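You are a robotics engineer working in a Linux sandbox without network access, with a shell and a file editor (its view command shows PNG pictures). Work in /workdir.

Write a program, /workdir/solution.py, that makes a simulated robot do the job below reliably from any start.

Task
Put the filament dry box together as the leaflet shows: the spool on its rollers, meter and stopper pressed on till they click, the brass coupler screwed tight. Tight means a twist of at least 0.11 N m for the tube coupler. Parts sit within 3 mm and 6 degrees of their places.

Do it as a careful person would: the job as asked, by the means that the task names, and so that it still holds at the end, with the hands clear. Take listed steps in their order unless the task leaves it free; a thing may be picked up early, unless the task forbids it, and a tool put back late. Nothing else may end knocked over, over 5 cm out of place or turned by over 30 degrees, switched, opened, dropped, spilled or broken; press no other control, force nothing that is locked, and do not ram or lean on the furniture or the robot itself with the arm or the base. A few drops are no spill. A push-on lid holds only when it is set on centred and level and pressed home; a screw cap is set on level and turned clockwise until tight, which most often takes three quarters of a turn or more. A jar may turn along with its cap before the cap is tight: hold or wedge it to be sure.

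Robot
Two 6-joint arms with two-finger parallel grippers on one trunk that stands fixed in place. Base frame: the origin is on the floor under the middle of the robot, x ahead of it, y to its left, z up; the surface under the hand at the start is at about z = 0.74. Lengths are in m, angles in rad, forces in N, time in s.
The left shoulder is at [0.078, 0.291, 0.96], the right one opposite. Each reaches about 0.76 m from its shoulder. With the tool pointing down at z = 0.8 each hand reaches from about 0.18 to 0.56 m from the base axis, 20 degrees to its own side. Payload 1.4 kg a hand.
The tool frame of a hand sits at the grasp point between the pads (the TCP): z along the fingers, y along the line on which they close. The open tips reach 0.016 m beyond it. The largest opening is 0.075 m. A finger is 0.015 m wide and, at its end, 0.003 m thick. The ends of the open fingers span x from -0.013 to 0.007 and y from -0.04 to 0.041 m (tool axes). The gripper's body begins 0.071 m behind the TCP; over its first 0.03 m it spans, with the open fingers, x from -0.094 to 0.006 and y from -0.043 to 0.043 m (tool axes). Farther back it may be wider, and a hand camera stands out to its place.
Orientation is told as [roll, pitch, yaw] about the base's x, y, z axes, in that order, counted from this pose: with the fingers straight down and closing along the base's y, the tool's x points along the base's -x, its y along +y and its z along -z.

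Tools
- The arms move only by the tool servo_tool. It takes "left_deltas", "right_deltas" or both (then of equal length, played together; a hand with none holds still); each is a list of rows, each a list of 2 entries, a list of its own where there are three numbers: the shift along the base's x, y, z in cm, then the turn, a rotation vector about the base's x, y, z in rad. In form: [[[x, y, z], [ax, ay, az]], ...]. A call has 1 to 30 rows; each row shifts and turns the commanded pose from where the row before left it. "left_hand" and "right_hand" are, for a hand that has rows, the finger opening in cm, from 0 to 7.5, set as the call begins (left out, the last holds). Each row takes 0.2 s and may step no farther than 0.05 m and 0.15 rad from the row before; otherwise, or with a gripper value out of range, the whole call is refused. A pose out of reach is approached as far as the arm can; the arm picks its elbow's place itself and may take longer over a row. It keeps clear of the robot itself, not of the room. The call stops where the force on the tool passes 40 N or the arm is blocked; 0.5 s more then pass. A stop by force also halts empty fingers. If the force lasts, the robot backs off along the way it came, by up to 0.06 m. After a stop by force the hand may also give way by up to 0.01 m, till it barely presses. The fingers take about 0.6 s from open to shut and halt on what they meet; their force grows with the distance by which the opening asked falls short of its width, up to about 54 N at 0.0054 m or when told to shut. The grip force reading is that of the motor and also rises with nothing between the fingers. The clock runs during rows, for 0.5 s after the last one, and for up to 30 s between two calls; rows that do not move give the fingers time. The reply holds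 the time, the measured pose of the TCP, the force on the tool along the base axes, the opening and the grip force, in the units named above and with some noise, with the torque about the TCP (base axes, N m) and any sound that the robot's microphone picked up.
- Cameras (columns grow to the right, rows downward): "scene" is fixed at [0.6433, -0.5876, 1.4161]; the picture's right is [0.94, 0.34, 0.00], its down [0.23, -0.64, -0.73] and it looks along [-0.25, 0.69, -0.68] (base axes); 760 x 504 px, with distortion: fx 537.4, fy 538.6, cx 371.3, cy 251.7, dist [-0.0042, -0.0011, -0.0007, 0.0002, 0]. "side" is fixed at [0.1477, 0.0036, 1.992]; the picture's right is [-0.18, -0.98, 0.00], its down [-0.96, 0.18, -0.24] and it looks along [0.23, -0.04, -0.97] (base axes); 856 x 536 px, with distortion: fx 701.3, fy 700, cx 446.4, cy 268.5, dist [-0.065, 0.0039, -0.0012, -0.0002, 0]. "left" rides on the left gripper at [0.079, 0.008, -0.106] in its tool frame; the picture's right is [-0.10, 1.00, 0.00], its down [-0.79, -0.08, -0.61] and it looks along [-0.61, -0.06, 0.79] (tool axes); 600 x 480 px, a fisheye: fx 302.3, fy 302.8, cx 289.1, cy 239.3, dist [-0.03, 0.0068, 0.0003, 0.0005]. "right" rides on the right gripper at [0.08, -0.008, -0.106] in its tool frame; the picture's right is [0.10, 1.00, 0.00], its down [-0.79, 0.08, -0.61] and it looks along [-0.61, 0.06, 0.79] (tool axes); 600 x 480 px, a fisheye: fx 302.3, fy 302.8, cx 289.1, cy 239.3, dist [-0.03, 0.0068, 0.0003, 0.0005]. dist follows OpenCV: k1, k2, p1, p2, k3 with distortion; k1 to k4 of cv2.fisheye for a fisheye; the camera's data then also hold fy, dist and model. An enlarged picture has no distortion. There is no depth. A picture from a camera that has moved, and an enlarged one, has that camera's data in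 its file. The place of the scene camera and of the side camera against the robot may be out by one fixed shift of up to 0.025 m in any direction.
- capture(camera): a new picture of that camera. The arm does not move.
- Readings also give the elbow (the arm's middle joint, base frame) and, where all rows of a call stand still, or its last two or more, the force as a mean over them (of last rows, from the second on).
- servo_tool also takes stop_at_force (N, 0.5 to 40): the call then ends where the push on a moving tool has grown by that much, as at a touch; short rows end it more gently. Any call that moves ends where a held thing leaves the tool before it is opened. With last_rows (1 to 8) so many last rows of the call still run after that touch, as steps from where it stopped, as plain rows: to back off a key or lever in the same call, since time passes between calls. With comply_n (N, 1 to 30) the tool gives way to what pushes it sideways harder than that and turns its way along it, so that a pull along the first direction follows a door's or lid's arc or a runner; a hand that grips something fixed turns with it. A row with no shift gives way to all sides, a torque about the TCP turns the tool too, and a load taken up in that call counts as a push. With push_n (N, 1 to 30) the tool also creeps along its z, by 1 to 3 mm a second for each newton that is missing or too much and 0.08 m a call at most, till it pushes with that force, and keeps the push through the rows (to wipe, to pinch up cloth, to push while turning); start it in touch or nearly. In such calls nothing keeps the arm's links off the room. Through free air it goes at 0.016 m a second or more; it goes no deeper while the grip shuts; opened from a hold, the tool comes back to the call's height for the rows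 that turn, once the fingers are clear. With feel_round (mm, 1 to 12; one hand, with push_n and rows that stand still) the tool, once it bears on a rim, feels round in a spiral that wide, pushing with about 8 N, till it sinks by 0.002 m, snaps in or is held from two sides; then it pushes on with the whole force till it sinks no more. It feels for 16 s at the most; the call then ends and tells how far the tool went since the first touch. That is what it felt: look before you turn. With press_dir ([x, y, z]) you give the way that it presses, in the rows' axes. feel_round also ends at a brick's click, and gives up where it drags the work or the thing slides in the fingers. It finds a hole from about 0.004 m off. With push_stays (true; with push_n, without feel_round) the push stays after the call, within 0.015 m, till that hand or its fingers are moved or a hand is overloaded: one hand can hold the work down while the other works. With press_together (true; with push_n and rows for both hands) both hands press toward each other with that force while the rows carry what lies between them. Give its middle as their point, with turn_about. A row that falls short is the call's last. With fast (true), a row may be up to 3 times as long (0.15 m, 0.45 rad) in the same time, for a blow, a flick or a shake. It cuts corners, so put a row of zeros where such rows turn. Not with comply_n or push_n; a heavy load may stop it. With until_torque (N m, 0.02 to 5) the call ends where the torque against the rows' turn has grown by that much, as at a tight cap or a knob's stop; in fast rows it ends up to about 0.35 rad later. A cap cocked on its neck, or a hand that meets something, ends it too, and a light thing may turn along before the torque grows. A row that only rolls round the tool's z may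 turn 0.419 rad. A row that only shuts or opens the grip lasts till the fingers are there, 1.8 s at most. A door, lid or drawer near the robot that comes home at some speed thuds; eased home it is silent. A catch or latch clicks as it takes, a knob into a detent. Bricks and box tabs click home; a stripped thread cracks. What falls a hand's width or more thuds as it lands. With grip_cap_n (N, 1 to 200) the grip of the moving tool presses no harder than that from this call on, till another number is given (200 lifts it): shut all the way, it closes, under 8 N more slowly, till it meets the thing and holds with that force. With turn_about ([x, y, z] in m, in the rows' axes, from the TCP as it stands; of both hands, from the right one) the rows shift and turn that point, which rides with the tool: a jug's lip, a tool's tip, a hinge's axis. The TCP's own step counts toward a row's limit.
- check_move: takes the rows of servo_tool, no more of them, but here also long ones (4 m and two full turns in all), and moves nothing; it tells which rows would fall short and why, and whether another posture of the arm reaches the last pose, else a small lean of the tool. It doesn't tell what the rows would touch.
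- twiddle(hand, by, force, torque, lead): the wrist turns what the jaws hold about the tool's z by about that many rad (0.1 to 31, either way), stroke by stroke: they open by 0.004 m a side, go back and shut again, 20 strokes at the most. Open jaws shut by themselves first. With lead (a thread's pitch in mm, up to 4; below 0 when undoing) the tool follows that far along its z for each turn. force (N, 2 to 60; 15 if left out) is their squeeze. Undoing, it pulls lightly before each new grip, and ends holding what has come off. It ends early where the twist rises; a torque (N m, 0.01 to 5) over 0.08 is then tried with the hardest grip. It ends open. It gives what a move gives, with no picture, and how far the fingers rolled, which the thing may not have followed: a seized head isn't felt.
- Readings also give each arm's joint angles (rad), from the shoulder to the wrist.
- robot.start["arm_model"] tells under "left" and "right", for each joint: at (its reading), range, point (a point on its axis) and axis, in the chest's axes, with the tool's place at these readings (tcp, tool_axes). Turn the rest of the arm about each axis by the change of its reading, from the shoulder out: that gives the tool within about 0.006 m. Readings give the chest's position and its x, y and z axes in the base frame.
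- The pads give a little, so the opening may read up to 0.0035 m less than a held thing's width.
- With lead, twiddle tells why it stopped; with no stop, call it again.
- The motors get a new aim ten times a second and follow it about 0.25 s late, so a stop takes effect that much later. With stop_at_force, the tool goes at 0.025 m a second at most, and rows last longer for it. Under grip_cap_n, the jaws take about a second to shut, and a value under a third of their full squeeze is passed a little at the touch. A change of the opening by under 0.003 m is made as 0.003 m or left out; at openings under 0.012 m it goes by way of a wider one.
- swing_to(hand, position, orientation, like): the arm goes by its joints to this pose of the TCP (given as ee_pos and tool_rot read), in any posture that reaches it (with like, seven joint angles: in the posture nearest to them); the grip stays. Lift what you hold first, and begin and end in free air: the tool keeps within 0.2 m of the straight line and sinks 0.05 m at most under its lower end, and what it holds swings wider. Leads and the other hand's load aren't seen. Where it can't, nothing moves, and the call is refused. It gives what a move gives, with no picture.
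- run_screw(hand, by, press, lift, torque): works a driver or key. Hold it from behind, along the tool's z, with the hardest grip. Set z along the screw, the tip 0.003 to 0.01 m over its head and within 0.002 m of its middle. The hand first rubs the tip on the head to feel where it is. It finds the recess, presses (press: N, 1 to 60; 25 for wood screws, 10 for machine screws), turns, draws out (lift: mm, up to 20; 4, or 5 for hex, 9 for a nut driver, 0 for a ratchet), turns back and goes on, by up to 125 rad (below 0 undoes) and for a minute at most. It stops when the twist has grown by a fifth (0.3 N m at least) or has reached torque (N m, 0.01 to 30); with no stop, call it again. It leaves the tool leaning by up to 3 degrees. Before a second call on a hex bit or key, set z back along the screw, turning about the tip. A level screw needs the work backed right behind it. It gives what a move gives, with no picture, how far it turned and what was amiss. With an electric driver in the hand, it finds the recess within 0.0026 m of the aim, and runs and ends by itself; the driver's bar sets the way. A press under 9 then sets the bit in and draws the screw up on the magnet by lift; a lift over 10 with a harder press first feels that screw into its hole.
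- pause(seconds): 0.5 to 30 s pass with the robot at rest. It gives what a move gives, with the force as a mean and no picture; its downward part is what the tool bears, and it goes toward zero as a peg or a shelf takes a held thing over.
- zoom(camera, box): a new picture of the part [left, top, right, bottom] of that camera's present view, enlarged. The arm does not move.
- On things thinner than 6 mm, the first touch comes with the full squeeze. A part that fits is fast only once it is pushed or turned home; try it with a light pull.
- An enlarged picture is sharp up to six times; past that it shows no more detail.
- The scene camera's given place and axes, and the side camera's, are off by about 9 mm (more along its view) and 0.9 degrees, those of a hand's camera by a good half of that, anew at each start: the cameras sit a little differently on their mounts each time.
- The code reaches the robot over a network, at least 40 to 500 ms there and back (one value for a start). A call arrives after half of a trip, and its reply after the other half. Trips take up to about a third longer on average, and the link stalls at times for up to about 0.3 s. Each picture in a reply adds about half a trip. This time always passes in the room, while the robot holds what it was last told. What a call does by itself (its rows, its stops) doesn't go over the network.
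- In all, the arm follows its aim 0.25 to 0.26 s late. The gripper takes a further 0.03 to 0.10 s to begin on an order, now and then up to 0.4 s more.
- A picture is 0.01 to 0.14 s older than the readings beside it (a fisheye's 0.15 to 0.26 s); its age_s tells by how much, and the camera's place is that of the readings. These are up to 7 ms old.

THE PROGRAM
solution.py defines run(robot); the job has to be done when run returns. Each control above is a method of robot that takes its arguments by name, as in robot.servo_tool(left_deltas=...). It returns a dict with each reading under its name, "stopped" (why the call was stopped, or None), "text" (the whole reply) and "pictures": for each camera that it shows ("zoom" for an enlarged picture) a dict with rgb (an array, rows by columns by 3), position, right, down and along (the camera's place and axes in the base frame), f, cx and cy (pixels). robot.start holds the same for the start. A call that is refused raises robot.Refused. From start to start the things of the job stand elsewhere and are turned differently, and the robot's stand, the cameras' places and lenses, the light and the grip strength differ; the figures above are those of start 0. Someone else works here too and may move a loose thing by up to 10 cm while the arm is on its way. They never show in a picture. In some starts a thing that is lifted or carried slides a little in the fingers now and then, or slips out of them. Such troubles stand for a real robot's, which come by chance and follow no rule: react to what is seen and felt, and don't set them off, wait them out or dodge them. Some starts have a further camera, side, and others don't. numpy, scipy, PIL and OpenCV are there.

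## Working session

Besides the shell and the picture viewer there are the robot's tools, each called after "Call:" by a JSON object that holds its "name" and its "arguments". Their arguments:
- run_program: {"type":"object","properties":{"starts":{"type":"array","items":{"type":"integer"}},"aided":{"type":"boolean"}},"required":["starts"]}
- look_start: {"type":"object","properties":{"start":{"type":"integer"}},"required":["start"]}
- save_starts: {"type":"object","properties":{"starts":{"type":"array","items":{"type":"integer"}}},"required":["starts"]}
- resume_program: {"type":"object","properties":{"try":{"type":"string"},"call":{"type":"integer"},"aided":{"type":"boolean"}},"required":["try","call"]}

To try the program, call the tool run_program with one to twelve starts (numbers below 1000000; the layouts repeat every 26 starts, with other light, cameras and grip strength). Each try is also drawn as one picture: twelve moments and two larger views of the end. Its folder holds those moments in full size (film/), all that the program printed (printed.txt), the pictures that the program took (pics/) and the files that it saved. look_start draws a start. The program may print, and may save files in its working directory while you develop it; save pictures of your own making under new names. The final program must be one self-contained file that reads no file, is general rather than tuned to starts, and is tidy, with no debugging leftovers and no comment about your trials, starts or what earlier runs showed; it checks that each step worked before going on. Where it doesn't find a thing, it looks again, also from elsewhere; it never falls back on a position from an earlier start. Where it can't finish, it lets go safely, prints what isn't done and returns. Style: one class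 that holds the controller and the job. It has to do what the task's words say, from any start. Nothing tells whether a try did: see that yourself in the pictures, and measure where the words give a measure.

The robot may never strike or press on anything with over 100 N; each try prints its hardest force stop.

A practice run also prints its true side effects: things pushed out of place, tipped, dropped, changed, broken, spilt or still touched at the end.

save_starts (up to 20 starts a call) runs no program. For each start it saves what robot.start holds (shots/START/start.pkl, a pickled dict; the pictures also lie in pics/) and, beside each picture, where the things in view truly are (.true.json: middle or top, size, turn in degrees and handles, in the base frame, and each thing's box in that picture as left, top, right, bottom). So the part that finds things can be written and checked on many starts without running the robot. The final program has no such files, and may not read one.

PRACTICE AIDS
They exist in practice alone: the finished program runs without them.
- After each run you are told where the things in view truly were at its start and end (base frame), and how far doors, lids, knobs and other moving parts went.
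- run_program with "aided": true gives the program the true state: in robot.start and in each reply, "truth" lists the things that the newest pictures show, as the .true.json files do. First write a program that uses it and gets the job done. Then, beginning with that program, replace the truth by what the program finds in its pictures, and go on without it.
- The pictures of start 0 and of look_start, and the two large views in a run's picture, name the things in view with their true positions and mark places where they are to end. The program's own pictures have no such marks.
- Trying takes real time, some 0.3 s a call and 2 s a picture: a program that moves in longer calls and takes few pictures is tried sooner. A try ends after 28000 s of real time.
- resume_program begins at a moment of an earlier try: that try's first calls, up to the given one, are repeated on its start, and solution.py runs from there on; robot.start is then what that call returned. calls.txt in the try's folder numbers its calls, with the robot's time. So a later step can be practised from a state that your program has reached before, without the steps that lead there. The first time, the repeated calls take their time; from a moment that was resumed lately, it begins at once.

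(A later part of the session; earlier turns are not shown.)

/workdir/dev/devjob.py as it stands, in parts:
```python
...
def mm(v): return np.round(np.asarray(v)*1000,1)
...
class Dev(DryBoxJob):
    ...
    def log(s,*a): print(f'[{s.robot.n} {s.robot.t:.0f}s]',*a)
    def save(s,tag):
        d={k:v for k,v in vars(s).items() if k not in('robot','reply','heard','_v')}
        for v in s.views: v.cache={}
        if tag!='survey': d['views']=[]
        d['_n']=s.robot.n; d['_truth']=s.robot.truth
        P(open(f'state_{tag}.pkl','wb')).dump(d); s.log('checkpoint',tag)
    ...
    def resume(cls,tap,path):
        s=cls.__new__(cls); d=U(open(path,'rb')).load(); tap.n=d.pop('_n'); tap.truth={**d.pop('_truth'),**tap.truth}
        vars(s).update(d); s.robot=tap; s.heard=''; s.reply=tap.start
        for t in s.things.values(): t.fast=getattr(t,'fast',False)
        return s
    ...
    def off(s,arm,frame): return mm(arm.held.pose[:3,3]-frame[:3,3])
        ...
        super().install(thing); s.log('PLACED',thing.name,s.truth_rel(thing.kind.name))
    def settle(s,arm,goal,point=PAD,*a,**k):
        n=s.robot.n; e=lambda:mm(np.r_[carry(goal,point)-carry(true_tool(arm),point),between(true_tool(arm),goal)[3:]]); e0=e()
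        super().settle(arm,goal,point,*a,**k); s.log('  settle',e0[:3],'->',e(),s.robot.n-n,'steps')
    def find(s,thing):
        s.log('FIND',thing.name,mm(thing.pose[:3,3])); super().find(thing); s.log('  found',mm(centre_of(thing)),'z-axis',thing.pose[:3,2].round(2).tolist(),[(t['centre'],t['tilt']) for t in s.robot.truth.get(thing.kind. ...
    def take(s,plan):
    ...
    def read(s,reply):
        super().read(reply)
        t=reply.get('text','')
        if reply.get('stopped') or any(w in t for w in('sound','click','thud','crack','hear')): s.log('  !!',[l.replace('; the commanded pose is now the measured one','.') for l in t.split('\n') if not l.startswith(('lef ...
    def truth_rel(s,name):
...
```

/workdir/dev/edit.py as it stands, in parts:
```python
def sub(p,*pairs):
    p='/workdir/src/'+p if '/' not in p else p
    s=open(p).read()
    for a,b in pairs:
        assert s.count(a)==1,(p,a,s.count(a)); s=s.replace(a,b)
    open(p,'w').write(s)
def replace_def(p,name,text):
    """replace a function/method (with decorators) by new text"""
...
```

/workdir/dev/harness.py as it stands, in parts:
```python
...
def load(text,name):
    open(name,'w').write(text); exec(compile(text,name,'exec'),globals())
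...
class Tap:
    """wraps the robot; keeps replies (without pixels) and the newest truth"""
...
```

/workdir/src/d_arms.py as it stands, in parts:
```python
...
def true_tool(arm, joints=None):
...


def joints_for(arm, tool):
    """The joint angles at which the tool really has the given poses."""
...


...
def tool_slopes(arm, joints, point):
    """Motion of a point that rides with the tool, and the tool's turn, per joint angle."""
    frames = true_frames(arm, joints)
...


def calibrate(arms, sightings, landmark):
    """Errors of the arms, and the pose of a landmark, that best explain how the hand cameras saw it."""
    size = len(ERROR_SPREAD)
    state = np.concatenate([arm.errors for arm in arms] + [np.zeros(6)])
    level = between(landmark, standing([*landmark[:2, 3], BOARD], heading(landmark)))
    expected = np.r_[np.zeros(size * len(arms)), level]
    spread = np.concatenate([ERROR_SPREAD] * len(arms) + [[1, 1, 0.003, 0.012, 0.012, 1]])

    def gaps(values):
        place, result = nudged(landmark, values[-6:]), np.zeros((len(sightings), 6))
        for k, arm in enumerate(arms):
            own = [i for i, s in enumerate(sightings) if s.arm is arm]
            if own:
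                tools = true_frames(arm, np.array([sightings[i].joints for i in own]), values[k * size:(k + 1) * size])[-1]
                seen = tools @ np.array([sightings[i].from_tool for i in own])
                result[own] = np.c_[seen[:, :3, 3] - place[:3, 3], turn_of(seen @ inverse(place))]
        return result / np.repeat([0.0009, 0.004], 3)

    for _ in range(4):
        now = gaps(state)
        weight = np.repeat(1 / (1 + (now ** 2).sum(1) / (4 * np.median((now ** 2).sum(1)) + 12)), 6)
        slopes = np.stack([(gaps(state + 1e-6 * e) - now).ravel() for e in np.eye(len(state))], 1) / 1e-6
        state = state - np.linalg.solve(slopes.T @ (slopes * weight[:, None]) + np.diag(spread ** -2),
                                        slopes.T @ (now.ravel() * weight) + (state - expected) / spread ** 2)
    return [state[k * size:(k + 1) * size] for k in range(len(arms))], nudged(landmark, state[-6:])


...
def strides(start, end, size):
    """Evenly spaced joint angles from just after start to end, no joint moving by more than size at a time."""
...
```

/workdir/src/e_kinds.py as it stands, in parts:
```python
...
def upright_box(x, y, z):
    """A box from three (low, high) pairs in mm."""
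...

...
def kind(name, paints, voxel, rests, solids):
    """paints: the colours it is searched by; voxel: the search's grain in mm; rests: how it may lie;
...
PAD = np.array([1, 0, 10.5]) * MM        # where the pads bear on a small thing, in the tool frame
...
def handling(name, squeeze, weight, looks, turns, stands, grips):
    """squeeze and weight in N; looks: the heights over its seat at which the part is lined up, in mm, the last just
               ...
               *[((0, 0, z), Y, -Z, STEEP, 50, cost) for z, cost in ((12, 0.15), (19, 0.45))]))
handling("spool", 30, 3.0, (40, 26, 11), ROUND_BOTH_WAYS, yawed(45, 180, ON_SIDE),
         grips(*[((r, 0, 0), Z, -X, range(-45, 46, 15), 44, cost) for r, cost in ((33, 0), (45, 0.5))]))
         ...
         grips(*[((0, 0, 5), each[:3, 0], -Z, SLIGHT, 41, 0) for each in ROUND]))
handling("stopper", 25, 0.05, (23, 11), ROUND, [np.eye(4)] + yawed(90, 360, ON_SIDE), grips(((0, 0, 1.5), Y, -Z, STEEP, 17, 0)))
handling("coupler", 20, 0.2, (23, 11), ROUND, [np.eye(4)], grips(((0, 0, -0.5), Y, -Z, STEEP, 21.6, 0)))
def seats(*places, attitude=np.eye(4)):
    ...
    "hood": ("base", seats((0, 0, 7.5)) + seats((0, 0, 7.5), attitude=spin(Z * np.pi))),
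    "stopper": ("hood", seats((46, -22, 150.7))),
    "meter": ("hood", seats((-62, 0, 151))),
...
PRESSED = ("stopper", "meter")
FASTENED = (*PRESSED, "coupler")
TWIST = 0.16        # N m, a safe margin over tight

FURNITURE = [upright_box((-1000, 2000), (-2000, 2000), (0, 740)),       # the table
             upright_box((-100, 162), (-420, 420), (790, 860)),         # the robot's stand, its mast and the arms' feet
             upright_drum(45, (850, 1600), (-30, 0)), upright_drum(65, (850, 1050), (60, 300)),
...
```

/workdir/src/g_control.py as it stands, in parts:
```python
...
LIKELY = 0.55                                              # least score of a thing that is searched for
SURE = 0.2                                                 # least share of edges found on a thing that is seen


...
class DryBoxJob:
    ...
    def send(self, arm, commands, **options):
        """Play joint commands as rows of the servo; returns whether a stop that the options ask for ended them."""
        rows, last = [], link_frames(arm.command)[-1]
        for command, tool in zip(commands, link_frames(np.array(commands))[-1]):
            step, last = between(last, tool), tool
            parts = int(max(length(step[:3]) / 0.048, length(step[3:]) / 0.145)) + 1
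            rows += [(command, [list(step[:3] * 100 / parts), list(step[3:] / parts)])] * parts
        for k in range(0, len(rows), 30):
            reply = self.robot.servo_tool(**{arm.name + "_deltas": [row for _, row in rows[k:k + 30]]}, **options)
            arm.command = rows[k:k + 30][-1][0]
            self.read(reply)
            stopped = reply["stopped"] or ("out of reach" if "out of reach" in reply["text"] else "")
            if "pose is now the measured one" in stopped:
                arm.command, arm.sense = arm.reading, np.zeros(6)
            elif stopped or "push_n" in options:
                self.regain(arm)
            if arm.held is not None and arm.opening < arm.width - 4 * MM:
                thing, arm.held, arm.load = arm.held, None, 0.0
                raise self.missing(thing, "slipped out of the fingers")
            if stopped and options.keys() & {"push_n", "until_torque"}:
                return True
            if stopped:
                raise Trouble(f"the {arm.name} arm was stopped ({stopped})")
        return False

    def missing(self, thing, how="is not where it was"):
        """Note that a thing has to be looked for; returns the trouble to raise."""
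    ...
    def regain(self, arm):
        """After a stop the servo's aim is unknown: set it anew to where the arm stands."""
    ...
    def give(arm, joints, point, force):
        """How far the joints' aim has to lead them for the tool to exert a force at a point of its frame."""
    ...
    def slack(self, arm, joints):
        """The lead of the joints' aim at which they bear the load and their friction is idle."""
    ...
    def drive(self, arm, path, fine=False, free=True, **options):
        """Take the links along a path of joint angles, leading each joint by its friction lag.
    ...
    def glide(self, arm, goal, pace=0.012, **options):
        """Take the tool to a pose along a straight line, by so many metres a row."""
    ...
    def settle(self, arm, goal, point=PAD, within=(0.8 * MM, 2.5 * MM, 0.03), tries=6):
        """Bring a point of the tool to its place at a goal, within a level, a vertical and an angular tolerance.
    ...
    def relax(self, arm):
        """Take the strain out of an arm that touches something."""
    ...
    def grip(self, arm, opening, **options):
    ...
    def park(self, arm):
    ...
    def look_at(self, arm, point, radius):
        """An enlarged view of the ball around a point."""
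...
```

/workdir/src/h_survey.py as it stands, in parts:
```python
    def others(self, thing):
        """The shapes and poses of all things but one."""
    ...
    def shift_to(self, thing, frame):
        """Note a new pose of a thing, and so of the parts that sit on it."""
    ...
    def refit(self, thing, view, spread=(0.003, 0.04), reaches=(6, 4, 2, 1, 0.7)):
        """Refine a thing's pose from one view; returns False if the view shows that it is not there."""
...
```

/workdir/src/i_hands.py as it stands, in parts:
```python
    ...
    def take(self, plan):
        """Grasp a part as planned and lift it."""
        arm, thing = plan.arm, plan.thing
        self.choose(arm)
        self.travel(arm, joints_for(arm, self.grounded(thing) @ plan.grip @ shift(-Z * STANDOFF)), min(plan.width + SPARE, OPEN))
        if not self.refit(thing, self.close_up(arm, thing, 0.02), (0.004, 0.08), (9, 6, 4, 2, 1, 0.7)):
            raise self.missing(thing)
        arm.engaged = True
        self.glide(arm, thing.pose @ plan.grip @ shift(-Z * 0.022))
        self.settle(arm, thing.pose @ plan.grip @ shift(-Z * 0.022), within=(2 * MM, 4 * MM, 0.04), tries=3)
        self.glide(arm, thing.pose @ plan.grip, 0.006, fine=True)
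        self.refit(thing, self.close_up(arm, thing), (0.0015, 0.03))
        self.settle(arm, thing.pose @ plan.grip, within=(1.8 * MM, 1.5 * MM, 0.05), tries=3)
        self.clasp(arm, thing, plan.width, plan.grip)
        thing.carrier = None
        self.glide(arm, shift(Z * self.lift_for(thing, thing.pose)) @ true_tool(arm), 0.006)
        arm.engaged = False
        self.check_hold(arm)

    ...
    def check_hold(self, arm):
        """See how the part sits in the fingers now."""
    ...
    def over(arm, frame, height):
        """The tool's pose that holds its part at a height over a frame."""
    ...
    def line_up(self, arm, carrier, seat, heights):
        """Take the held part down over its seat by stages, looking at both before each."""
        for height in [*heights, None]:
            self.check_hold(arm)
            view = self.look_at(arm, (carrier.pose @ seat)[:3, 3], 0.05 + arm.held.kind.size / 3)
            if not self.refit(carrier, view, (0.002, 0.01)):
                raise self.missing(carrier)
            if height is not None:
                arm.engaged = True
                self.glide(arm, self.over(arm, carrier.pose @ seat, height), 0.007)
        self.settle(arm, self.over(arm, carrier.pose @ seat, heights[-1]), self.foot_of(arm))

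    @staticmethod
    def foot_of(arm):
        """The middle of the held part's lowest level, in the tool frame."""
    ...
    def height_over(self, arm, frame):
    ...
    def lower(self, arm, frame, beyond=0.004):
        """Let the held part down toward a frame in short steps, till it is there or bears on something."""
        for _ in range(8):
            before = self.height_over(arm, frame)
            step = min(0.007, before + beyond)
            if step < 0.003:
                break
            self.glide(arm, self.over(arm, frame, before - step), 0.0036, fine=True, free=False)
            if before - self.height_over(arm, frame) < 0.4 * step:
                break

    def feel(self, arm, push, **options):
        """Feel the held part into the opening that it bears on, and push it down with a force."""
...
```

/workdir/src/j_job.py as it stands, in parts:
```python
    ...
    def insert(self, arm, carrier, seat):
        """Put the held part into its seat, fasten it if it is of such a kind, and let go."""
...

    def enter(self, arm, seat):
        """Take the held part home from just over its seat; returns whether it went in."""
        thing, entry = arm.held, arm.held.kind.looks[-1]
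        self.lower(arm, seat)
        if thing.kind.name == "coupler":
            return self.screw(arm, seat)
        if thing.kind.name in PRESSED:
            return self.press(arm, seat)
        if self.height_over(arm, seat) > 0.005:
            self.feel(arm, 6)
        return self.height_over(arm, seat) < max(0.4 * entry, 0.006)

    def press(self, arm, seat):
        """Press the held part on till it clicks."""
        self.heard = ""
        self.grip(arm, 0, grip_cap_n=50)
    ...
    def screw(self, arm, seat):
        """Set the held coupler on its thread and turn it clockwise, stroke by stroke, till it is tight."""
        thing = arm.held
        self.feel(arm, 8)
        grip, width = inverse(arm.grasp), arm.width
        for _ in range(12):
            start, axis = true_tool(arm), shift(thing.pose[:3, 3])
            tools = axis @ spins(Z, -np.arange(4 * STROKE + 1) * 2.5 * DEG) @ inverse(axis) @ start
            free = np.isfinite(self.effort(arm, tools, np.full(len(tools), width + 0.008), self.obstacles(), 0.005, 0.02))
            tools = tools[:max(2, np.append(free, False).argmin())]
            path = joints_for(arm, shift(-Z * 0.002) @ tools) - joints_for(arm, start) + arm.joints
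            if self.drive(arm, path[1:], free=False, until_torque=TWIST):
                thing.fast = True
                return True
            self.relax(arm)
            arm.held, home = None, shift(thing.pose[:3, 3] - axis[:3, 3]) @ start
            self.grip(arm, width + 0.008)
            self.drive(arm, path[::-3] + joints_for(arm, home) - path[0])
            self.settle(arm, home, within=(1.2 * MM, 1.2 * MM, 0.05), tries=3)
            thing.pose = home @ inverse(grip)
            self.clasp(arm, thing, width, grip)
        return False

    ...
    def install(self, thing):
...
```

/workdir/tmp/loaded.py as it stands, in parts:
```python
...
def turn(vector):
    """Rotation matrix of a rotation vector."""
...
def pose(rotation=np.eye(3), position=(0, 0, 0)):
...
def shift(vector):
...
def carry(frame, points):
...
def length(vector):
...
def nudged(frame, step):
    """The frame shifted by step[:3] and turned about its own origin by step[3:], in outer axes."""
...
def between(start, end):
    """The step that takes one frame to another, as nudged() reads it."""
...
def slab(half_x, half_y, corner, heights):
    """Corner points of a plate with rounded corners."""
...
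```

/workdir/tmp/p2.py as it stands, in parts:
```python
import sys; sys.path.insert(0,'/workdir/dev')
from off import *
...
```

```bash
cd /workdir && sed -n 14,22p runs/019_start13/log.txt | cut -c1-300; awk 'NR>=1' runs/019_start13/log.txt | grep -n "" | sed -n '/TAKE stopper/,+22p' | cut -c1-330 | head -30; python3 - <<'E'
import pickle,numpy as np
d=pickle.load(open('runs/019_start13/tape.pkl','rb'))
for i,(n,k,r) in enumerate(d['log']):
    if not isinstance(r,str) and 'out of reach' in r.get('text',''):
        print(i+1,n,[len(v) for kk,v in k.items() if 'deltas' in kk]); print(r['text'][:900]); 
        if i>50: break
E
```

```text
[38 93s] checkpoint survey
[38 93s] TAKE roller 1 left cost 0.09 width 16 tilt 3 to base
[41 135s]   refit roller 1 sup 0.61 seen 0.70 moved [-1.9 -0.6  2.8 -8.1 11.9  5.3]
Trying again: the left arm was stopped (out of reach).
[46 142s] TAKE roller 1 left cost 0.02 width 16 tilt 2 to base
Trying again: the left arm was stopped (out of reach).
[48 144s] TAKE roller 1 left cost 0.02 width 16 tilt 2 to base
[50 146s]   refit roller 1 sup 0.61 seen 0.71 moved [ 0.2  0.5 -0.4 -7.7 -1.8 -0.2]
[51 148s]   settle [ 1.6  0.  -1.1] -> [ 1.6  0.  -1.1 -0.7  0.8 -1.2] 0 steps
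136:[245 490s] TAKE stopper left cost 0.53 width 17 tilt 3 to hood
137:[247 495s]   refit stopper sup 0.60 seen 0.72 moved [ -1.8  -0.2   1.2  -6.6 -55.7  -0.3]
138:[249 498s]   settle [-1.4  1.  -1.9] -> [-0.9  0.1 -0.3 -1.3  0.4 -5.4] 1 steps
139:[251 500s]   refit stopper sup 0.53 seen 0.72 moved [-0.4 -0.2 -0.5 -0.4 -1.5 -0.4]
140:[252 501s]   settle [ 0.3 -1.7  1.6] -> [ 0.4 -0.6  0.8  4.  -2.7 -0. ] 1 steps
141:[255 506s]   hold open 16.0 sup 0.58 seen 0.46 moved [-0.8 -0.2 -0.  -1.8 -1.4  2.6]
142:[257 512s]   hold open 16.0 sup 0.62 seen 0.46 moved [-0.1  0.   0.1 -0.2  0.2 -0.5]
143:[258 512s]   refit hood sup 0.55 seen 0.16 moved [ 0.5 -0.4 -1.3  1.5  4.1  0.9]
144:[260 514s]   hold open 16.0 sup 0.60 seen 0.46 moved [-0.   0.   0.1 -2.   0.2  0.1]
145:[261 514s]   refit hood sup 0.54 seen 0.15 moved [-0.2 -0.2 -0.2  0.8  0.6  0.6]
146:[263 517s]   settle [ 2.5 -1.   2.2] -> [-0.  -0.4  0.5  4.3  7.  -9.3] 2 steps
147:[265 520s]   lower: off [1.  0.3 5. ] F [-0.3  1.3  4.9] 2 steps
148:[267 531s]   !! ['the left tool went since the first touch: [-0.0001, 0.0009, -0.0069]', 'heard: snap', 'stopped in row 3 (left hand): it sank and bears again, or is held from two sides.']
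149:[267 531s]   feel (30,) moved [ -0.5   1.7  -6.2 -18.5 -20.6  14.7] F [0.8 1.4 9.6] 9s
150:[267 531s]   enter False [ 0.8  1.8 -1. ]
151:[269 533s]   hold open 15.6 sup 0.62 seen 0.46 moved [ 0.1 -0.  -0.2 -5.6 -4.1  1.2]
152:[270 533s]   refit hood sup 0.12 seen 0.14 moved [ 0.1  0.2 -0.2 -0.9  1.  -2.3]
153:Trying again: the hood is not where it was.
154:[272 542s]   !! ['heard: pop', 'stops so far: 1, the hardest at 48 N', 'stopped in row 27 (left hand): the force on the tool passed its limit at 48 N (the readings are from after the stop).']
155:Trying again: the left arm was stopped (stopped in row 27 (left hand): the force on the tool passed its limit at 48 N (the readings are from after the stop); the commanded pose is now the measured one).
156:[273 544s]   !! ['stops so far: 2, the hardest at 48 N', 'stopped in row 8 (left hand): the force on the tool passed its limit at 44 N (the readings are from after the stop).']
157:Trying again: the left arm was stopped (stopped in row 8 (left hand): the force on the tool passed its limit at 44 N (the readings are from after the stop); the commanded pose is now the measured one).
158:[274 546s]   !! ['stops so far: 3, the hardest at 48 N', 'stopped in row 9 (left hand): the arm was blocked (hand on something outside).']
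42 servo_tool [5]
t: 136.3
left_ee_pos: [0.2709, -0.1712, 0.8132]
left_tool_rot: [0.082, 0.061, -3.005]
left_ft_force: [0.8, -0.3, 1.5]
left_wrist_torque: [0.04, 0.01, -0.06]
left_opening: 0.036
left_finger_force: 0.1
left_joint angles: [1.248, 0.974, 0.0, 1.073, 1.002, 1.616, -1.763]
left_elbow: [0.1361, 0.0742, 1.1091]
left hand out of reach, approached as far as the arm can: row 2 (row 2: the arm would meet the robot's body; short by 0.008 m and 0.0 rad)
right_ee_pos: [0.2514, -0.5046, 0.9903]
right_tool_rot: [-0.016, -0.052, -0.797]
right_ft_force: [-0.1, -0.7, -0.1]
right_wrist_torque: [-0.01, 0.04, 0.0]
right_opening: 0.0751
right_finger_force: 0.1
right_joint angles: [-0.808, 0.15, 0.0, 1.614, 1.323, 1.585, -0.01]
right_elbow: [0.101, -0.3429, 1.2211]
left joints allow a turn about the tool's z of: [0.175, 0.0]
chest position: [-0.0001, -0.0, 0.9599]
chest axes: [[1.0, 0.0, 0.0], [0.0, 1.0, 0.0], [
47 servo_tool [5]
t: 143.5
left_ee_pos: [0.2687, -0.1686, 0.8291]
left_tool_rot: [0.073, 0.052, -3.0]
left_ft_force: [1.0, 0.4, 1.0]
left_wrist_torque: [0.07, -0.02, -0.02]
left_opening: 0.036
left_finger_force: 0.2
left_joint angles: [1.248, 0.953, 0.0, 1.045, 1.063, 1.609, -1.756]
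left_elbow: [0.135, 0.0769, 1.1131]
left hand out of reach, approached as far as the arm can: row 3 (row 3: the arm would meet the robot's body; short by 0.008 m and 0.0 rad)
right_ee_pos: [0.2514, -0.5046, 0.9905]
right_tool_rot: [-0.014, -0.054, -0.798]
right_ft_force: [0.6, -0.1, -1.2]
right_wrist_torque: [0.01, 0.0, 0.03]
right_opening: 0.0751
right_finger_force: 0.0
right_joint angles: [-0.808, 0.15, 0.0, 1.614, 1.323, 1.585, -0.01]
right_elbow: [0.101, -0.3429, 1.2211]
left joints allow a turn about the tool's z of: [0.175, -1.047]
chest position: [-0.0001, -0.0, 0.9599]
chest axes: [[1.0, 0.0, 0.0], [0.0, 1.0, 0.0], [0.
```

```bash
cd /workdir && cp -r src bak/src_s6a
cat dev/edit.py; python3 - <<'E'
import sys; sys.path.insert(0,'/workdir/dev')
from edit import *
replace_def('src/g_control.py','settle','''    def settle(self, arm, goal, point=PAD, within=(0.7 * MM, 2 * MM, 0.03), tries=6, fall=Z):
        """Bring a point of the tool to its place at a goal, within a level, a vertical and an angular tolerance.

        The level error is what would be left at the goal's height, going there along fall. Every joint that moves
        adds scatter, the more if it turns back, so only those move that are worth it.
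        """
        weigh = np.eye(6)
        weigh[:2, 2] = -fall[:2] / fall[2]
        weigh /= np.repeat(within, [2, 1, 3])[:, None]
        for _ in range(tries):
            tool = true_tool(arm)
            error = weigh @ np.r_[carry(goal, point) - carry(tool, point), between(tool, goal)[3:]]
            slopes = weigh @ tool_slopes(arm, arm.joints, carry(tool, point))
            options = []
            for chosen in itertools.product((0, 1), repeat=6):
                used = slopes * chosen
                step = np.linalg.solve(used.T @ used + np.eye(6) * 400, used.T @ error)
                scatter = np.where(step * arm.sense > 0, 0.0012, 0.0028) * length(used.T)
                options.append((length(np.r_[error - used @ step, scatter]), step))
            step = min(options, key=lambda option: option[0])[1]
            if length(error) < 1 or not step.any():
                break
            self.drive(arm, [arm.joints + step], fine=True)
''')
replace_def('src/h_survey.py','refit','''    def refit(self, thing, view, spread=(0.003, 0.04)):
        """Refine a thing's pose from one view; returns False if the view shows that it is not there.

        Where it fits poorly, poses round about are tried as well.
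        """
        attempt = functools.partial(fit, thing.kind.shape, views=[view], count=int(400 + 5000 * thing.kind.size), others=self.others(thing))
        found = attempt(thing.pose, spread=np.repeat(spread, 3), reaches=(6, 4, 2, 1, 0.7))
        tilt = min(0.1, 0.006 / thing.kind.size)
        for bearing in np.arange(8) * 135 * DEG:
            if found.support < CLEAR and found.seen > GLIMPSE:
                guess = nudged(thing.pose, np.r_[turn(Z * bearing) @ X * 0.008, 0, 0, 0] + self.random.normal(size=6) * np.repeat([0.002, tilt], 3))
                other = attempt(guess, spread=np.repeat([0.005, tilt], 3), reaches=(9, 6, 4, 2, 1, 0.7))
                if other.support > 1.25 * found.support + 0.03 and other.seen > GLIMPSE:
                    found = other
        if found.support >= SURE:
            self.shift_to(thing, found.pose)
        return found.support >= SURE or found.seen <= GLIMPSE
''')
sub('src/g_control.py',
('SURE = 0.2                                                 # least share of edges found on a thing that is seen\n',
 'SURE, CLEAR = 0.22, 0.45                                   # shares of edges found: the least that counts, a good one\nGLIMPSE = 0.08                                             # a view with less of a thing\'s edges can\'t tell that it is gone\nHOVER = 0.003                                              # a part is last lined up this far over the rim of its seat\n'),
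('''            if "pose is now the measured one" in stopped:
                arm.command, arm.sense = arm.reading, np.zeros(6)
            elif stopped or "push_n" in options:
                self.regain(arm)
''','''            if "pose is now the measured one" in stopped:
                arm.command, arm.sense = arm.reading, np.zeros(6)
            elif stopped:
                self.regain(arm)
'''),
('if stopped and options.keys() & {"push_n", "until_torque"}:','if "torque" in stopped and "until_torque" in options:'))
sub('src/i_hands.py',
(', (0.004, 0.08), (9, 6, 4, 2, 1, 0.7)):\n            raise self.missing(thing)\n',', (0.004, 0.08)):\n            raise self.missing(thing)\n'),
(', (0.004, 0.08), (9, 6, 4, 2, 1, 0.7)):',', (0.004, 0.08)):'),
('''        self.settle(arm, self.over(arm, carrier.pose @ seat, heights[-1]), self.foot_of(arm))
''',''))
replace_def('src/i_hands.py','lower','''    def dip(self, arm, frame):
        """Take the held part from just over a rim to just under it by the shoulder alone, which keeps it on course."""
        foot = self.foot_of(arm)
        fall = tool_slopes(arm, arm.joints, carry(true_tool(arm), foot))[:3, 1]
        rim = arm.held.kind.looks[-1] - HOVER
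        self.settle(arm, shift(fall / fall[2] * HOVER) @ self.over(arm, frame, rim), foot, fall=fall)
        step = (rim - 0.003 - self.height_over(arm, frame)) / fall[2]
        self.drive(arm, arm.joints + np.outer([0.5, 1], np.eye(6)[1] * step), fine=True, free=False)

    def lower(self, arm, frame, beyond=0.004):
        """Let the held part down toward a frame in short steps, till it is there or bears on something."""
        withheld = 0
        while withheld < 0.006:
            before = self.height_over(arm, frame)
            step = min(0.006, before + beyond)
            if step < 0.003:
                break
            self.glide(arm, self.over(arm, frame, before - step), 0.0031, fine=True, free=False)
            withheld = max(0, withheld + 0.8 * step - before + self.height_over(arm, frame))
''')
replace_def('src/i_hands.py','feel','''    def bear_down(self, arm, point):
        """Press straight down at a point of the tool, harder and harder, till something snaps in."""
        start, lead = true_tool(arm), self.slack(arm, arm.joints)
        for force in PRESSING:
            if "snap" not in self.heard:
                sunk = (carry(true_tool(arm), point) - carry(start, point)) * Z
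                joints = joints_for(arm, shift(sunk) @ start)
                lead = lead + 0.7 * (joints - arm.joints)
                goal = joints + lead + self.give(arm, joints, point, -Z * force)
                self.send(arm, [*strides(arm.command, goal, 0.012), goal, goal])
        self.relax(arm)
        return "snap" in self.heard
''')
sub('src/e_kinds.py',('TWIST = 0.16 ','PRESSING = (8, 14, 20, 25, 30, 34)        # N\nTWIST = 0.16 '),
('upright_box((-100, 162), (-420, 420), (790, 860)), ','upright_box((-100, 185), (-420, 420), (790, 880)), '),
('handling("spool", 30, 3.0, (40, 26, 11)','handling("spool", 30, 3.0, (40, 26, 8)'),
('seats((46, -22, 150.7))','seats((46, -22, 150))'),
('handling("stopper", 25, 0.05, (23, 11)','handling("stopper", 25, 0.05, (24, 11.5)'))
replace_def('src/j_job.py','enter','''    def enter(self, arm, seat):
        """Take the held part home from just over its seat; returns whether it went in."""
        thing, rim = arm.held, arm.held.kind.looks[-1] - HOVER
        self.heard = ""
        self.dip(arm, seat)
        self.lower(arm, seat)
        if self.height_over(arm, seat) > (rim - 0.002 if thing.kind.name in FASTENED else max(0.4 * rim, 0.005)):
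            return False
        if thing.kind.name in PRESSED:
            self.grip(arm, 0, grip_cap_n=50)
            thing.fast = self.bear_down(arm, self.foot_of(arm))
        elif thing.kind.name == "coupler":
            thing.fast = self.screw(arm, seat)
        return True
''')
replace_def('src/j_job.py','press','')
sub('src/j_job.py',('''        self.feel(arm, 8)
''',''),('''                thing.fast = True
                return True''','''                return True'''))
E
grep -n "def dip" -B22 src/i_hands.py | head -40; sed -n 50,80p src/j_job.py
```

```text
def sub(p,*pairs):
    p='/workdir/src/'+p if '/' not in p else p
    s=open(p).read()
    for a,b in pairs:
        assert s.count(a)==1,(p,a,s.count(a)); s=s.replace(a,b)
    open(p,'w').write(s)
def replace_def(p,name,text):
    """replace a function/method (with decorators) by new text"""
    import re
    p='/workdir/src/'+p if '/' not in p else p
    L=open(p).read().split('\n'); i=[k for k,l in enumerate(L) if re.match(r'\s*def '+name+r'\(',l)]; assert len(i)==1,(name,i); i=i[0]
    ind=len(L[i])-len(L[i].lstrip()); j=i+1
    while j<len(L) and (not L[j].strip() or len(L[j])-len(L[j].lstrip())>ind): j+=1
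    while not L[j-1].strip(): j-=1
    while L[i-1].strip().startswith('@'): i-=1
    new=text.strip('\n').split('\n') if text.strip() else []
    if not new and i>0 and not L[i-1].strip(): i-=1
    open(p,'w').write('\n'.join(L[:i]+new+L[j:]))
169-
170-    def line_up(self, arm, carrier, seat, heights):
171-        """Take the held part down over its seat by stages, looking at both before each."""
172-        for height in [*heights, None]:
173-            self.check_hold(arm)
174-            view = self.look_at(arm, (carrier.pose @ seat)[:3, 3], 0.05 + arm.held.kind.size / 3)
175-            if not self.refit(carrier, view, (0.002, 0.01)):
176-                raise self.missing(carrier)
177-            if height is not None:
178-                arm.engaged = True
179-                self.glide(arm, self.over(arm, carrier.pose @ seat, height), 0.007)
180-
181-    @staticmethod
182-    def foot_of(arm):
183-        """The middle of the held part's lowest level, in the tool frame."""
184-        thing = arm.held
185-        middle = carry(thing.pose, thing.kind.shape.centre)
186-        return carry(inverse(true_tool(arm)), np.r_[middle[:2], carry(thing.pose, thing.kind.shape.corners)[:, 2].min()])
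187-
188-    def height_over(self, arm, frame):
189-        return arm.held.pose[2, 3] - frame[2, 3]
190-
191:    def dip(self, arm, frame):
        if thing.kind.name in PRESSED:
            self.grip(arm, 0, grip_cap_n=50)
            thing.fast = self.bear_down(arm, self.foot_of(arm))
        elif thing.kind.name == "coupler":
            thing.fast = self.screw(arm, seat)
        return True

    def screw(self, arm, seat):
        """Set the held coupler on its thread and turn it clockwise, stroke by stroke, till it is tight."""
        thing = arm.held
        grip, width = inverse(arm.grasp), arm.width
        for _ in range(12):
            start, axis = true_tool(arm), shift(thing.pose[:3, 3])
            tools = axis @ spins(Z, -np.arange(4 * STROKE + 1) * 2.5 * DEG) @ inverse(axis) @ start
            free = np.isfinite(self.effort(arm, tools, np.full(len(tools), width + 0.008), self.obstacles(), 0.005, 0.02))
            tools = tools[:max(2, np.append(free, False).argmin())]
            path = joints_for(arm, shift(-Z * 0.002) @ tools) - joints_for(arm, start) + arm.joints
            if self.drive(arm, path[1:], free=False, until_torque=TWIST):
                return True
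            self.relax(arm)
            arm.held, home = None, shift(thing.pose[:3, 3] - axis[:3, 3]) @ start
            self.grip(arm, width + 0.008)
            self.drive(arm, path[::-3] + joints_for(arm, home) - path[0])
            self.settle(arm, home, within=(1.2 * MM, 1.2 * MM, 0.05), tries=3)
            thing.pose = home @ inverse(grip)
            self.clasp(arm, thing, width, grip)
        return False

    def clear_up(self):
        """Get the hands free and find what is lost."""
        for arm in self.arms:
```

```bash
cd /workdir && python3 - <<'E'
import sys; sys.path.insert(0,'/workdir/dev')
from edit import *
sub('src/i_hands.py',('while withheld < 0.006:','while withheld < np.clip(self.height_over(arm, frame), 0.003, 0.006):'))
replace_def('dev/devjob.py','feel','''    def dip(s,arm,frame):
        super().dip(arm,frame); s.log('  dip: off',s.off(arm,frame),'rim',mm(arm.held.kind.looks[-1]-HOVER))
    def bear_down(s,arm,point):
        s._press=(true_tool(arm),point); r=super().bear_down(arm,point); s._press=None; return r
    _press=None
    def send(s,arm,*a,**k):
        r=super().send(arm,*a,**k)
        if s._press:
            T,p=s._press; N=true_tool(arm); s.log('   press',mm(carry(N,p)-carry(T,p)),mm(between(T,N)[3:]),'F',arm.force,'T',mm(arm.torque),'lead',mm(arm.command-arm.joints).round())
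        return r
''')
sub('dev/devjob.py',("    def settle(s,arm,goal,point=PAD,*a,**k):\n        n=s.robot.n; e=lambda:mm(np.r_[carry(goal,point)-carry(true_tool(arm),point),between(true_tool(arm),goal)[3:]]); e0=e()",
"    def settle(s,arm,goal,point=PAD,*a,**k):\n        n=s.robot.n; fl=k.get('fall',Z)\n        def e():\n            d=carry(goal,point)-carry(true_tool(arm),point); d[:2]-=fl[:2]/fl[2]*d[2]; return mm(np.r_[d,between(true_tool(arm),goal)[3:]])\n        e0=e()"),
("if k not in('robot','reply','heard','_v')","if k not in('robot','reply','heard','_v','_press')"),
("any(w in t for w in('sound','click','thud','crack','hear'))","'heard' in t or 'out of reach' in t"))
E
cat > solution.py <<'E'
import sys; sys.path.insert(0,'/workdir/dev')
from devjob import *
class X(Dev):
    probe=False
    def drive(s,arm,path,*a,**k):
        if 'until_torque' in k and s.probe:
            k.pop('until_torque'); T=true_tool(arm)
            for i in range(0,len(path),4):
                super().drive(arm,path[i:i+4],*a,**k); N=true_tool(arm); g=true_tool(arm,path[i:i+4][-1])
                s.log('   turn',mm(between(T,N)[5]).round(),'short',mm(between(N,g)[3:]).round(),'off',mm(arm.held.pose[:3,3]-s._seat[:3,3]),'F',arm.force,'T',mm(arm.torque).round())
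                if 'crack' in s.heard: return True
            s.refit(s.things['hood'],s.look_at(arm,s._seat[:3,3],0.06)); s.check_hold(arm)
            s.strokes+=1
            return s.strokes>=7
        return super().drive(arm,path,*a,**k)
    def screw(s,arm,seat):
        s._seat=seat; s.strokes=0; return super().screw(arm,seat)
def run(robot):
    st=os.getcwd().split('start')[-1]
    sys.stdout=open('log.txt','w',buffering=1)
    job=X.resume(Tap(robot),f'/workdir/runs/019_start{st}/state_survey.pkl'); job.probe=st=='22'
    try:
        for n in ("roller 1","roller 2","cartridge 1","cartridge 2","spool","hood","stopper","meter","coupler"):
            job.install(job.things[n])
            if n in('hood','meter'): job.save(n)
        for a in job.arms: job.park(a)
    except Exception: traceback.print_exc(file=sys.stdout)
    finally: job.robot.save(); job.save('end')
E
python3 -c "
import sys; sys.path.insert(0,'dev')
import devjob"; sed -i 's/for _ in range(8):\n            try/XX/' src/j_job.py; python3 - <<'E'
import sys; sys.path.insert(0,'/workdir/dev')
from edit import *
sub('src/j_job.py',('        for _ in range(8):\n            try:','        for _ in range(4):\n            try:'))
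E
```

```text
(no output)
```

Call:
{"name": "resume_program", "arguments": {"try": "019_start22", "call": 40, "aided": true}}

```text
start 22: the program ran to its end; ended at 828 s after 486 calls; force stops 0; side effects: none; picture: runs/020_start22/film.png
truly, at the start (base frame, m): roller base middle [0.454, -0.126, 0.76], turned -9.0 degrees; spool roller middle [0.293, -0.44, 0.753], turned 31.0 degrees; desiccant cartridge middle [0.493, -0.252, 0.775], turned 121.0 degrees; spool roller middle [0.427, -0.488, 0.75], turned 90.0 degrees; desiccant cartridge middle [0.248, -0.145, 0.775], turned -4.0 degrees; sample spool middle [0.463, -0.358, 0.809], turned -93.0 degrees; clear hood middle [0.442, 0.056, 0.829], turned 54.0 degrees; humidity meter middle [0.394, -0.293, 0.754], turned -98.0 degrees; outlet stopper middle [0.264, -0.271, 0.754], turned -121.0 degrees; tube coupler middle [0.306, 0.072, 0.755], turned 162.0 degrees; roller rest middle [0.307, -0.346, 0.752], turned -93.0 degrees; dry box kit board middle [0.393, -0.155, 0.743], turned -93.0 degrees; spool cradle middle [0.463, -0.358, 0.753], turned -93.0 degrees; folded blue t-shirt middle [0.405, 0.295, 0.771], turned -89.0 degrees; folded blue t-shirt middle [0.415, 0.299, 0.75], turned -91.0 degrees; dry box leaflet middle [0.694, -0.151, 0.873], turned -88.0 degrees
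truly, at the end (base frame, m): roller base middle [0.453, -0.125, 0.76], turned -10.0 degrees; spool roller middle [0.489, -0.131, 0.768], turned 170.0 degrees; desiccant cartridge middle [0.531, -0.137, 0.783], turned 170.0 degrees; spool roller middle [0.417, -0.118, 0.768], turned 170.0 degrees; desiccant cartridge middle [0.376, -0.111, 0.783], turned -10.0 degrees; sample spool middle [0.453, -0.125, 0.825], turned -10.0 degrees; clear hood middle [0.453, -0.125, 0.837], turned -10.0 degrees; humidity meter middle [0.391, -0.115, 0.905], turned -10.0 degrees; outlet stopper middle [0.494, -0.155, 0.905], turned 12.0 degrees; tube coupler middle [0.53, -0.122, 0.907], turned -130.0 degrees; roller rest middle [0.308, -0.345, 0.752], turned -93.0 degrees; blue t-shirt middle [0.438, -0.649, 0.777], its own corners (two of the hem, then the upper outer ends) [[0.414, -0.678, 0.745], [0.425, -0.619, 0.745], [0.408, -0.56, 0.745], [0.484, -0.695, 0.745]], the middle of its top edge [0.452, -0.622, 0.804], 19% lying open; folded blue t-shirt middle [0.405, 0.295, 0.771], turned -89.0 degrees; shirt basket middle [0.43, -0.64, 0.77], turned -90.0 degrees; folded blue t-shirt middle [0.415, 0.299, 0.75], turned -91.0 degrees; spool cradle middle [0.463, -0.358, 0.753], turned -93.0 degrees
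```

```bash
cd /workdir; grep -E "TAKE|dip|lower|enter|PLACED|Trying|!!|press|Error|Trouble" runs/020_start22/log.txt | cut -c1-220; grep -B1 "dip:" runs/020_start22/log.txt | grep settle
```

```text
[40 100s] TAKE roller 1 right cost 0.30 width 16 tilt 5 to base
[60 132s]   dip: off [-1.1 -0.5 15.6] rim 17.0
[64 138s]   lower: off [ 0.5 -0.7 -0.3] F [1.2 1.  7.3] 4 steps
[64 138s]   enter True [ 0.5 -0.7 -0.3]
[68 143s] PLACED roller 1 [([35.4, 0.5, 22.5], 179.0, 11), ([30.0, -361.8, 4.5], 99.0, 169)]
[68 143s] TAKE roller 2 right cost 0.92 width 16 tilt 22 to base
[90 180s]   dip: off [ 1.   0.7 15.3] rim 17.0
[94 186s]   lower: off [1.3 0.1 5.6] F [-0.4 -2.1 12.1] 4 steps
[94 186s]   enter True [1.3 0.1 5.6]
[98 190s] TAKE roller 2 right cost 0.80 width 16 tilt 34 to base
[122 220s]   dip: off [-0.2  0.4 16.5] rim 17.0
[126 226s]   lower: off [ 1.  -0.2 -0.2] F [-1.3 -2.6  7.2] 4 steps
[126 226s]   enter True [ 1.  -0.2 -0.2]
[130 230s] PLACED roller 2 [([35.5, 0.2, 22.5], 180.0, 11), ([-36.5, -0.3, 22.5], 180.0, 169)]
[130 230s] TAKE cartridge 1 right cost 0.17 width 50 tilt 1 to base
[151 261s]   dip: off [-0.5 -0.7 14.6] rim 16.0
[155 267s]   lower: off [-0.2  0.5  0.2] F [ 0.  -0.8  8. ] 4 steps
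[155 267s]   enter True [-0.2  0.5  0.2]
[159 272s] PLACED cartridge 1 [([60.5, -118.3, 29.5], 131.0, 0), ([-79.1, -0.7, 37.5], 1.0, 0)]
[159 272s] TAKE cartridge 2 right cost 0.06 width 22 tilt 10 to base
[181 304s]   dip: off [-1.2 -1.6 15.3] rim 16.0
[184 308s]   lower: off [0.7 0.3 1.2] F [ 3.  -0.1  7.8] 3 steps
[184 308s]   enter True [0.7 0.3 1.2]
[188 313s] PLACED cartridge 2 [([77.9, 1.6, 37.5], 180.0, 0), ([-79.1, -0.7, 37.5], 1.0, 0)]
[188 313s] TAKE spool right cost 0.00 width 44 tilt 2 to base
[211 349s]   dip: off [-0.1  0.2  2.1] rim 5.0
[212 350s]   lower: off [0.6 0.6 0.6] F [ 5.   2.8 -1.5] 1 steps
[212 350s]   enter True [0.6 0.6 0.6]
[216 355s] PLACED spool [([-0.0, 0.0, 79.5], 0.0, 5)]
[216 355s] TAKE hood right cost 1.38 width 14 tilt 25 to base
[244 392s]   dip: off [-0.5 -0.5 17.1] rim 22.0
[248 398s]   lower: off [ 0.8 -0.4 -1.8] F [0.2 1.1 2.5] 4 steps
[248 398s]   enter True [ 0.8 -0.4 -1.8]
[252 402s] PLACED hood [([-0.8, -1.2, 91.5], 0.0, 0)]
[252 402s] TAKE stopper right cost 0.73 width 17 tilt 9 to hood
[277 442s]   dip: off [-0.5 -0.7  6.2] rim 8.5
[279 445s]   lower: off [ 0.7 -0.3  0.6] F [ 0.2 -0.1  6. ] 2 steps
[281 447s]    press [-0.2  0.  -0.4] [-1.5  0.5 -0.8] F [-0.9 -0.1  7.4] T [-20.  30.   0.] lead [ -3.  45.  25. -13.  14.  -3.]
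[282 449s]    press [-0.7  0.3 -1.1] [-2.2  3.3 -0.2] F [-0.7 -0.3 11.6] T [10. 30. 10.] lead [ -4.  75.  48. -22.  24.  -4.]
[283 451s]   !! ['heard: snap']
[283 451s]    press [-0.6 -0.3 -3.4] [-1.7  4.1 -0.2] F [ 1.8 -0.1 20.1] T [70. 90. 10.] lead [ -4. 107.  61. -22.  33.  -3.]
[284 452s]    press [-0.2  0.5 -0.3] [ 1.7 -1.3  2. ] F [-0.5 -0.1  2.9] T [30. 30. 30.] lead [ -3.   6.   6. -12.  -2.  -1.]
[284 452s]   enter True [0.5 0.3 0.3]
[288 456s] PLACED stopper [([45.6, -22.4, 159.5], 22.0, 0)]
[288 456s] TAKE meter right cost 0.44 width 41 tilt 2 to hood
[306 485s]   dip: off [-0.3  0.2  2.3] rim 6.0
[307 487s]   lower: off [ 0.2 -0.2  0.9] F [0.5 0.2 3.9] 1 steps
[309 490s]    press [-1.   1.1 -0.5] [-0.8  2.2  0.3] F [ 0.2 -0.2  6.3] T [ 50. -20.   0.] lead [-3. 29. 30. -6. 36. -4.]
[310 492s]    press [-1.   0.7 -1.3] [ 0.7  3.5 -1.7] F [ 1.   0.8 12.6] T [ 60.   0. -10.] lead [-4. 55. 50. -7. 62. -7.]
[311 493s]    press [-1.5  0.6 -2.2] [2.2 4.8 0.5] F [ 0.6 -0.1 18.7] T [ 90. -60. -10.] lead [-4. 83. 67. -8. 87. -7.]
[312 495s]    press [-2.9 -0.2 -4.4] [-1.   8.6 -1.1] F [-0.4  0.1 23.5] T [ 140. -120.   40.] lead [ -6. 106.  77. -10. 109. -10.]
[313 496s]    press [-3.7 -0.5 -8.2] [-5.4 16.7  1.1] F [ 0.8  0.8 27.9] T [ 40.  50. -20.] lead [ -8. 124.  95. -21. 128. -10.]
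[314 498s]    press [-3.7 -1.1 -9.2] [-4.7 15.9  1.1] F [ 0.3  1.1 33.7] T [-120.  300.  -10.] lead [ -8. 143. 116. -42. 144. -10.]
[315 499s]    press [-0.4  1.4 -0.1] [  3.9 -10.8   6.1] F [-0.7 -0.9  4.4] T [70. 60.  0.] lead [-5. 13. 14. -5.  7. -0.]
[315 499s]   enter True [-0.1  1.2  0.9]
[319 504s] TAKE meter right cost 0.44 width 41 tilt 1 to hood
[336 524s]   dip: off [ 0.5 -0.2  4.3] rim 6.0
[337 526s]   lower: off [0.8 0.3 2.6] F [3.3 2.9 1.9] 1 steps
[339 530s]    press [-0.3 -0.5 -1.2] [1.  0.2 0.2] F [-1.3 -1.2  4. ] T [ 0. 30. 10.] lead [  1.  35.  16. -11.  33.   2.]
[340 531s]    press [-0.7 -0.  -1.7] [2.6 2.6 2.7] F [-0.2 -0.6 10.6] T [ 20. 220. -30.] lead [  1.  64.  34. -24.  56.   4.]
[341 533s]    press [-0.9  0.2 -2.5] [2.2 4.5 2.8] F [ 1.6  0.4 17.9] T [-10. 360.   0.] lead [  1.  91.  51. -36.  79.   6.]
[342 534s]    press [-1.1  0.2 -3.2] [2.1 5.5 2.8] F [ 0.5 -0.3 22.6] T [ 50. 440.  10.] lead [  2. 114.  66. -48.  98.   8.]
[343 536s]    press [-3.6 -0.2 -7.4] [-5.  16.4  5.9] F [ 0.8 -0.5 27.1] T [ 60. 470. -20.] lead [ -1. 130.  75. -61. 115.  11.]
[344 538s]    press [-3.5 -0.7 -9.3] [-5.3 18.4  1.8] F [ 3.2  1.4 33.3] T [ 30. 600.  10.] lead [ -1. 145. 100. -92. 128.  11.]
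[345 539s]    press [-0.2 -0.9 -0.4] [ 1.9 -3.6 -0.8] F [-0.7  0.7  4. ] T [ 40.  70. -20.] lead [ 2. 15. 11. -8.  6. -0.]
[345 539s]   enter True [ 0.6 -0.6  2.1]
[349 543s] TAKE meter right cost 0.44 width 41 tilt 1 to hood
[366 568s]   dip: off [-0.  -0.   3.6] rim 6.0
[368 570s]   lower: off [0.8 0.4 0.2] F [1.5 0.2 6.4] 2 steps
[370 573s]    press [-0.1 -0.5  0.1] [-2.5 -1.2  1.7] F [-1.6 -0.7  5.9] T [-30. -70. -20.] lead [ -2.  29.  28. -36. -23.   3.]
[371 575s]    press [-0.2 -0.  -1.2] [-4.1 -2.8  5.2] F [-0.8 -0.5  9.1] T [-10.  20.  20.] lead [ -4.  56.  39. -50. -41.   5.]
[372 577s]   !! ['heard: snap']
[372 577s]    press [ 0.5 -1.6 -2.4] [-9.1 -2.  -1.5] F [-1.5  0.5 16.8] T [-500.  -40.   50.] lead [ -3.  82.  59. -75. -56.   2.]
[373 578s]    press [-0.1 -0.6  0. ] [-5.3 -1.7 -1.2] F [0.8 0.1 1.9] T [-220.  -40.   20.] lead [ -3.  -5.  12. -16.  -0.   2.]
[373 578s]   enter True [ 0.5 -0.1  0.3]
[377 582s] PLACED meter [([-61.8, 0.3, 159.5], -1.0, 0)]
[377 582s] TAKE coupler right cost 1.58 width 22 tilt 29 to hood
[399 617s]   dip: off [-0.3 -0.3 10.9] rim 8.0
[401 620s]   lower: off [0.7 0.3 3. ] F [6.6 1.7 3.2] 2 steps
[521 816s]   enter True [-1.8 -1.4  2. ]
[525 822s] PLACED coupler [([75.3, 16.3, 161.5], -120.0, 0)]
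[59 131s]   settle [ 2.4  2.2 -1.4] -> [ -0.3   0.    0.8 -10.6   2.    8.2] 3 steps
[89 178s]   settle [ 2.9  1.1 -0.7] -> [ -0.6  -0.1   0.4 -10.7   6.2   7.8] 3 steps
[121 218s]   settle [ 3.6  0.8 -0.6] -> [ 0.8  0.3 -0.2  6.6 11.2  4.1] 6 steps
[150 260s]   settle [2.4 2.  0.8] -> [ -0.   -0.2   0.3 -12.6   2.4  -8.5] 3 steps
[180 302s]   settle [4.4 1.9 1.6] -> [ -0.4  -0.   -1.  -21.5  13.9   2.7] 6 steps
[210 347s]   settle [ 1.3 -0.2 -0.8] -> [-0.4 -0.   1.2  7.1  6.8 -4.4] 3 steps
[243 390s]   settle [ 2.3  0.9 -1.8] -> [ 0.3  0.   1.3  3.  -1.2  1. ] 1 steps
[276 441s]   settle [ 2.7 -1.   2.5] -> [  0.    0.3   0.5 -29.   25.4   9.3] 6 steps
[305 484s]   settle [-0.6  0.3 -0.8] -> [  0.3   0.2   0.7 -22.9   1.1   4.1] 3 steps
[335 523s]   settle [ 1.8  1.1 -0.6] -> [-0.4  0.2  0.7 13.2 -1.  -3.8] 1 steps
[365 566s]   settle [ 0.2 -0.  -3.1] -> [ 0.4 -0.2  1.3  3.6 -6.1  3. ] 1 steps
[398 616s]   settle [-0.  -4.9  2.4] -> [ 0.2  0.6  0.6 -7.2 31.2  8.9] 6 steps
```

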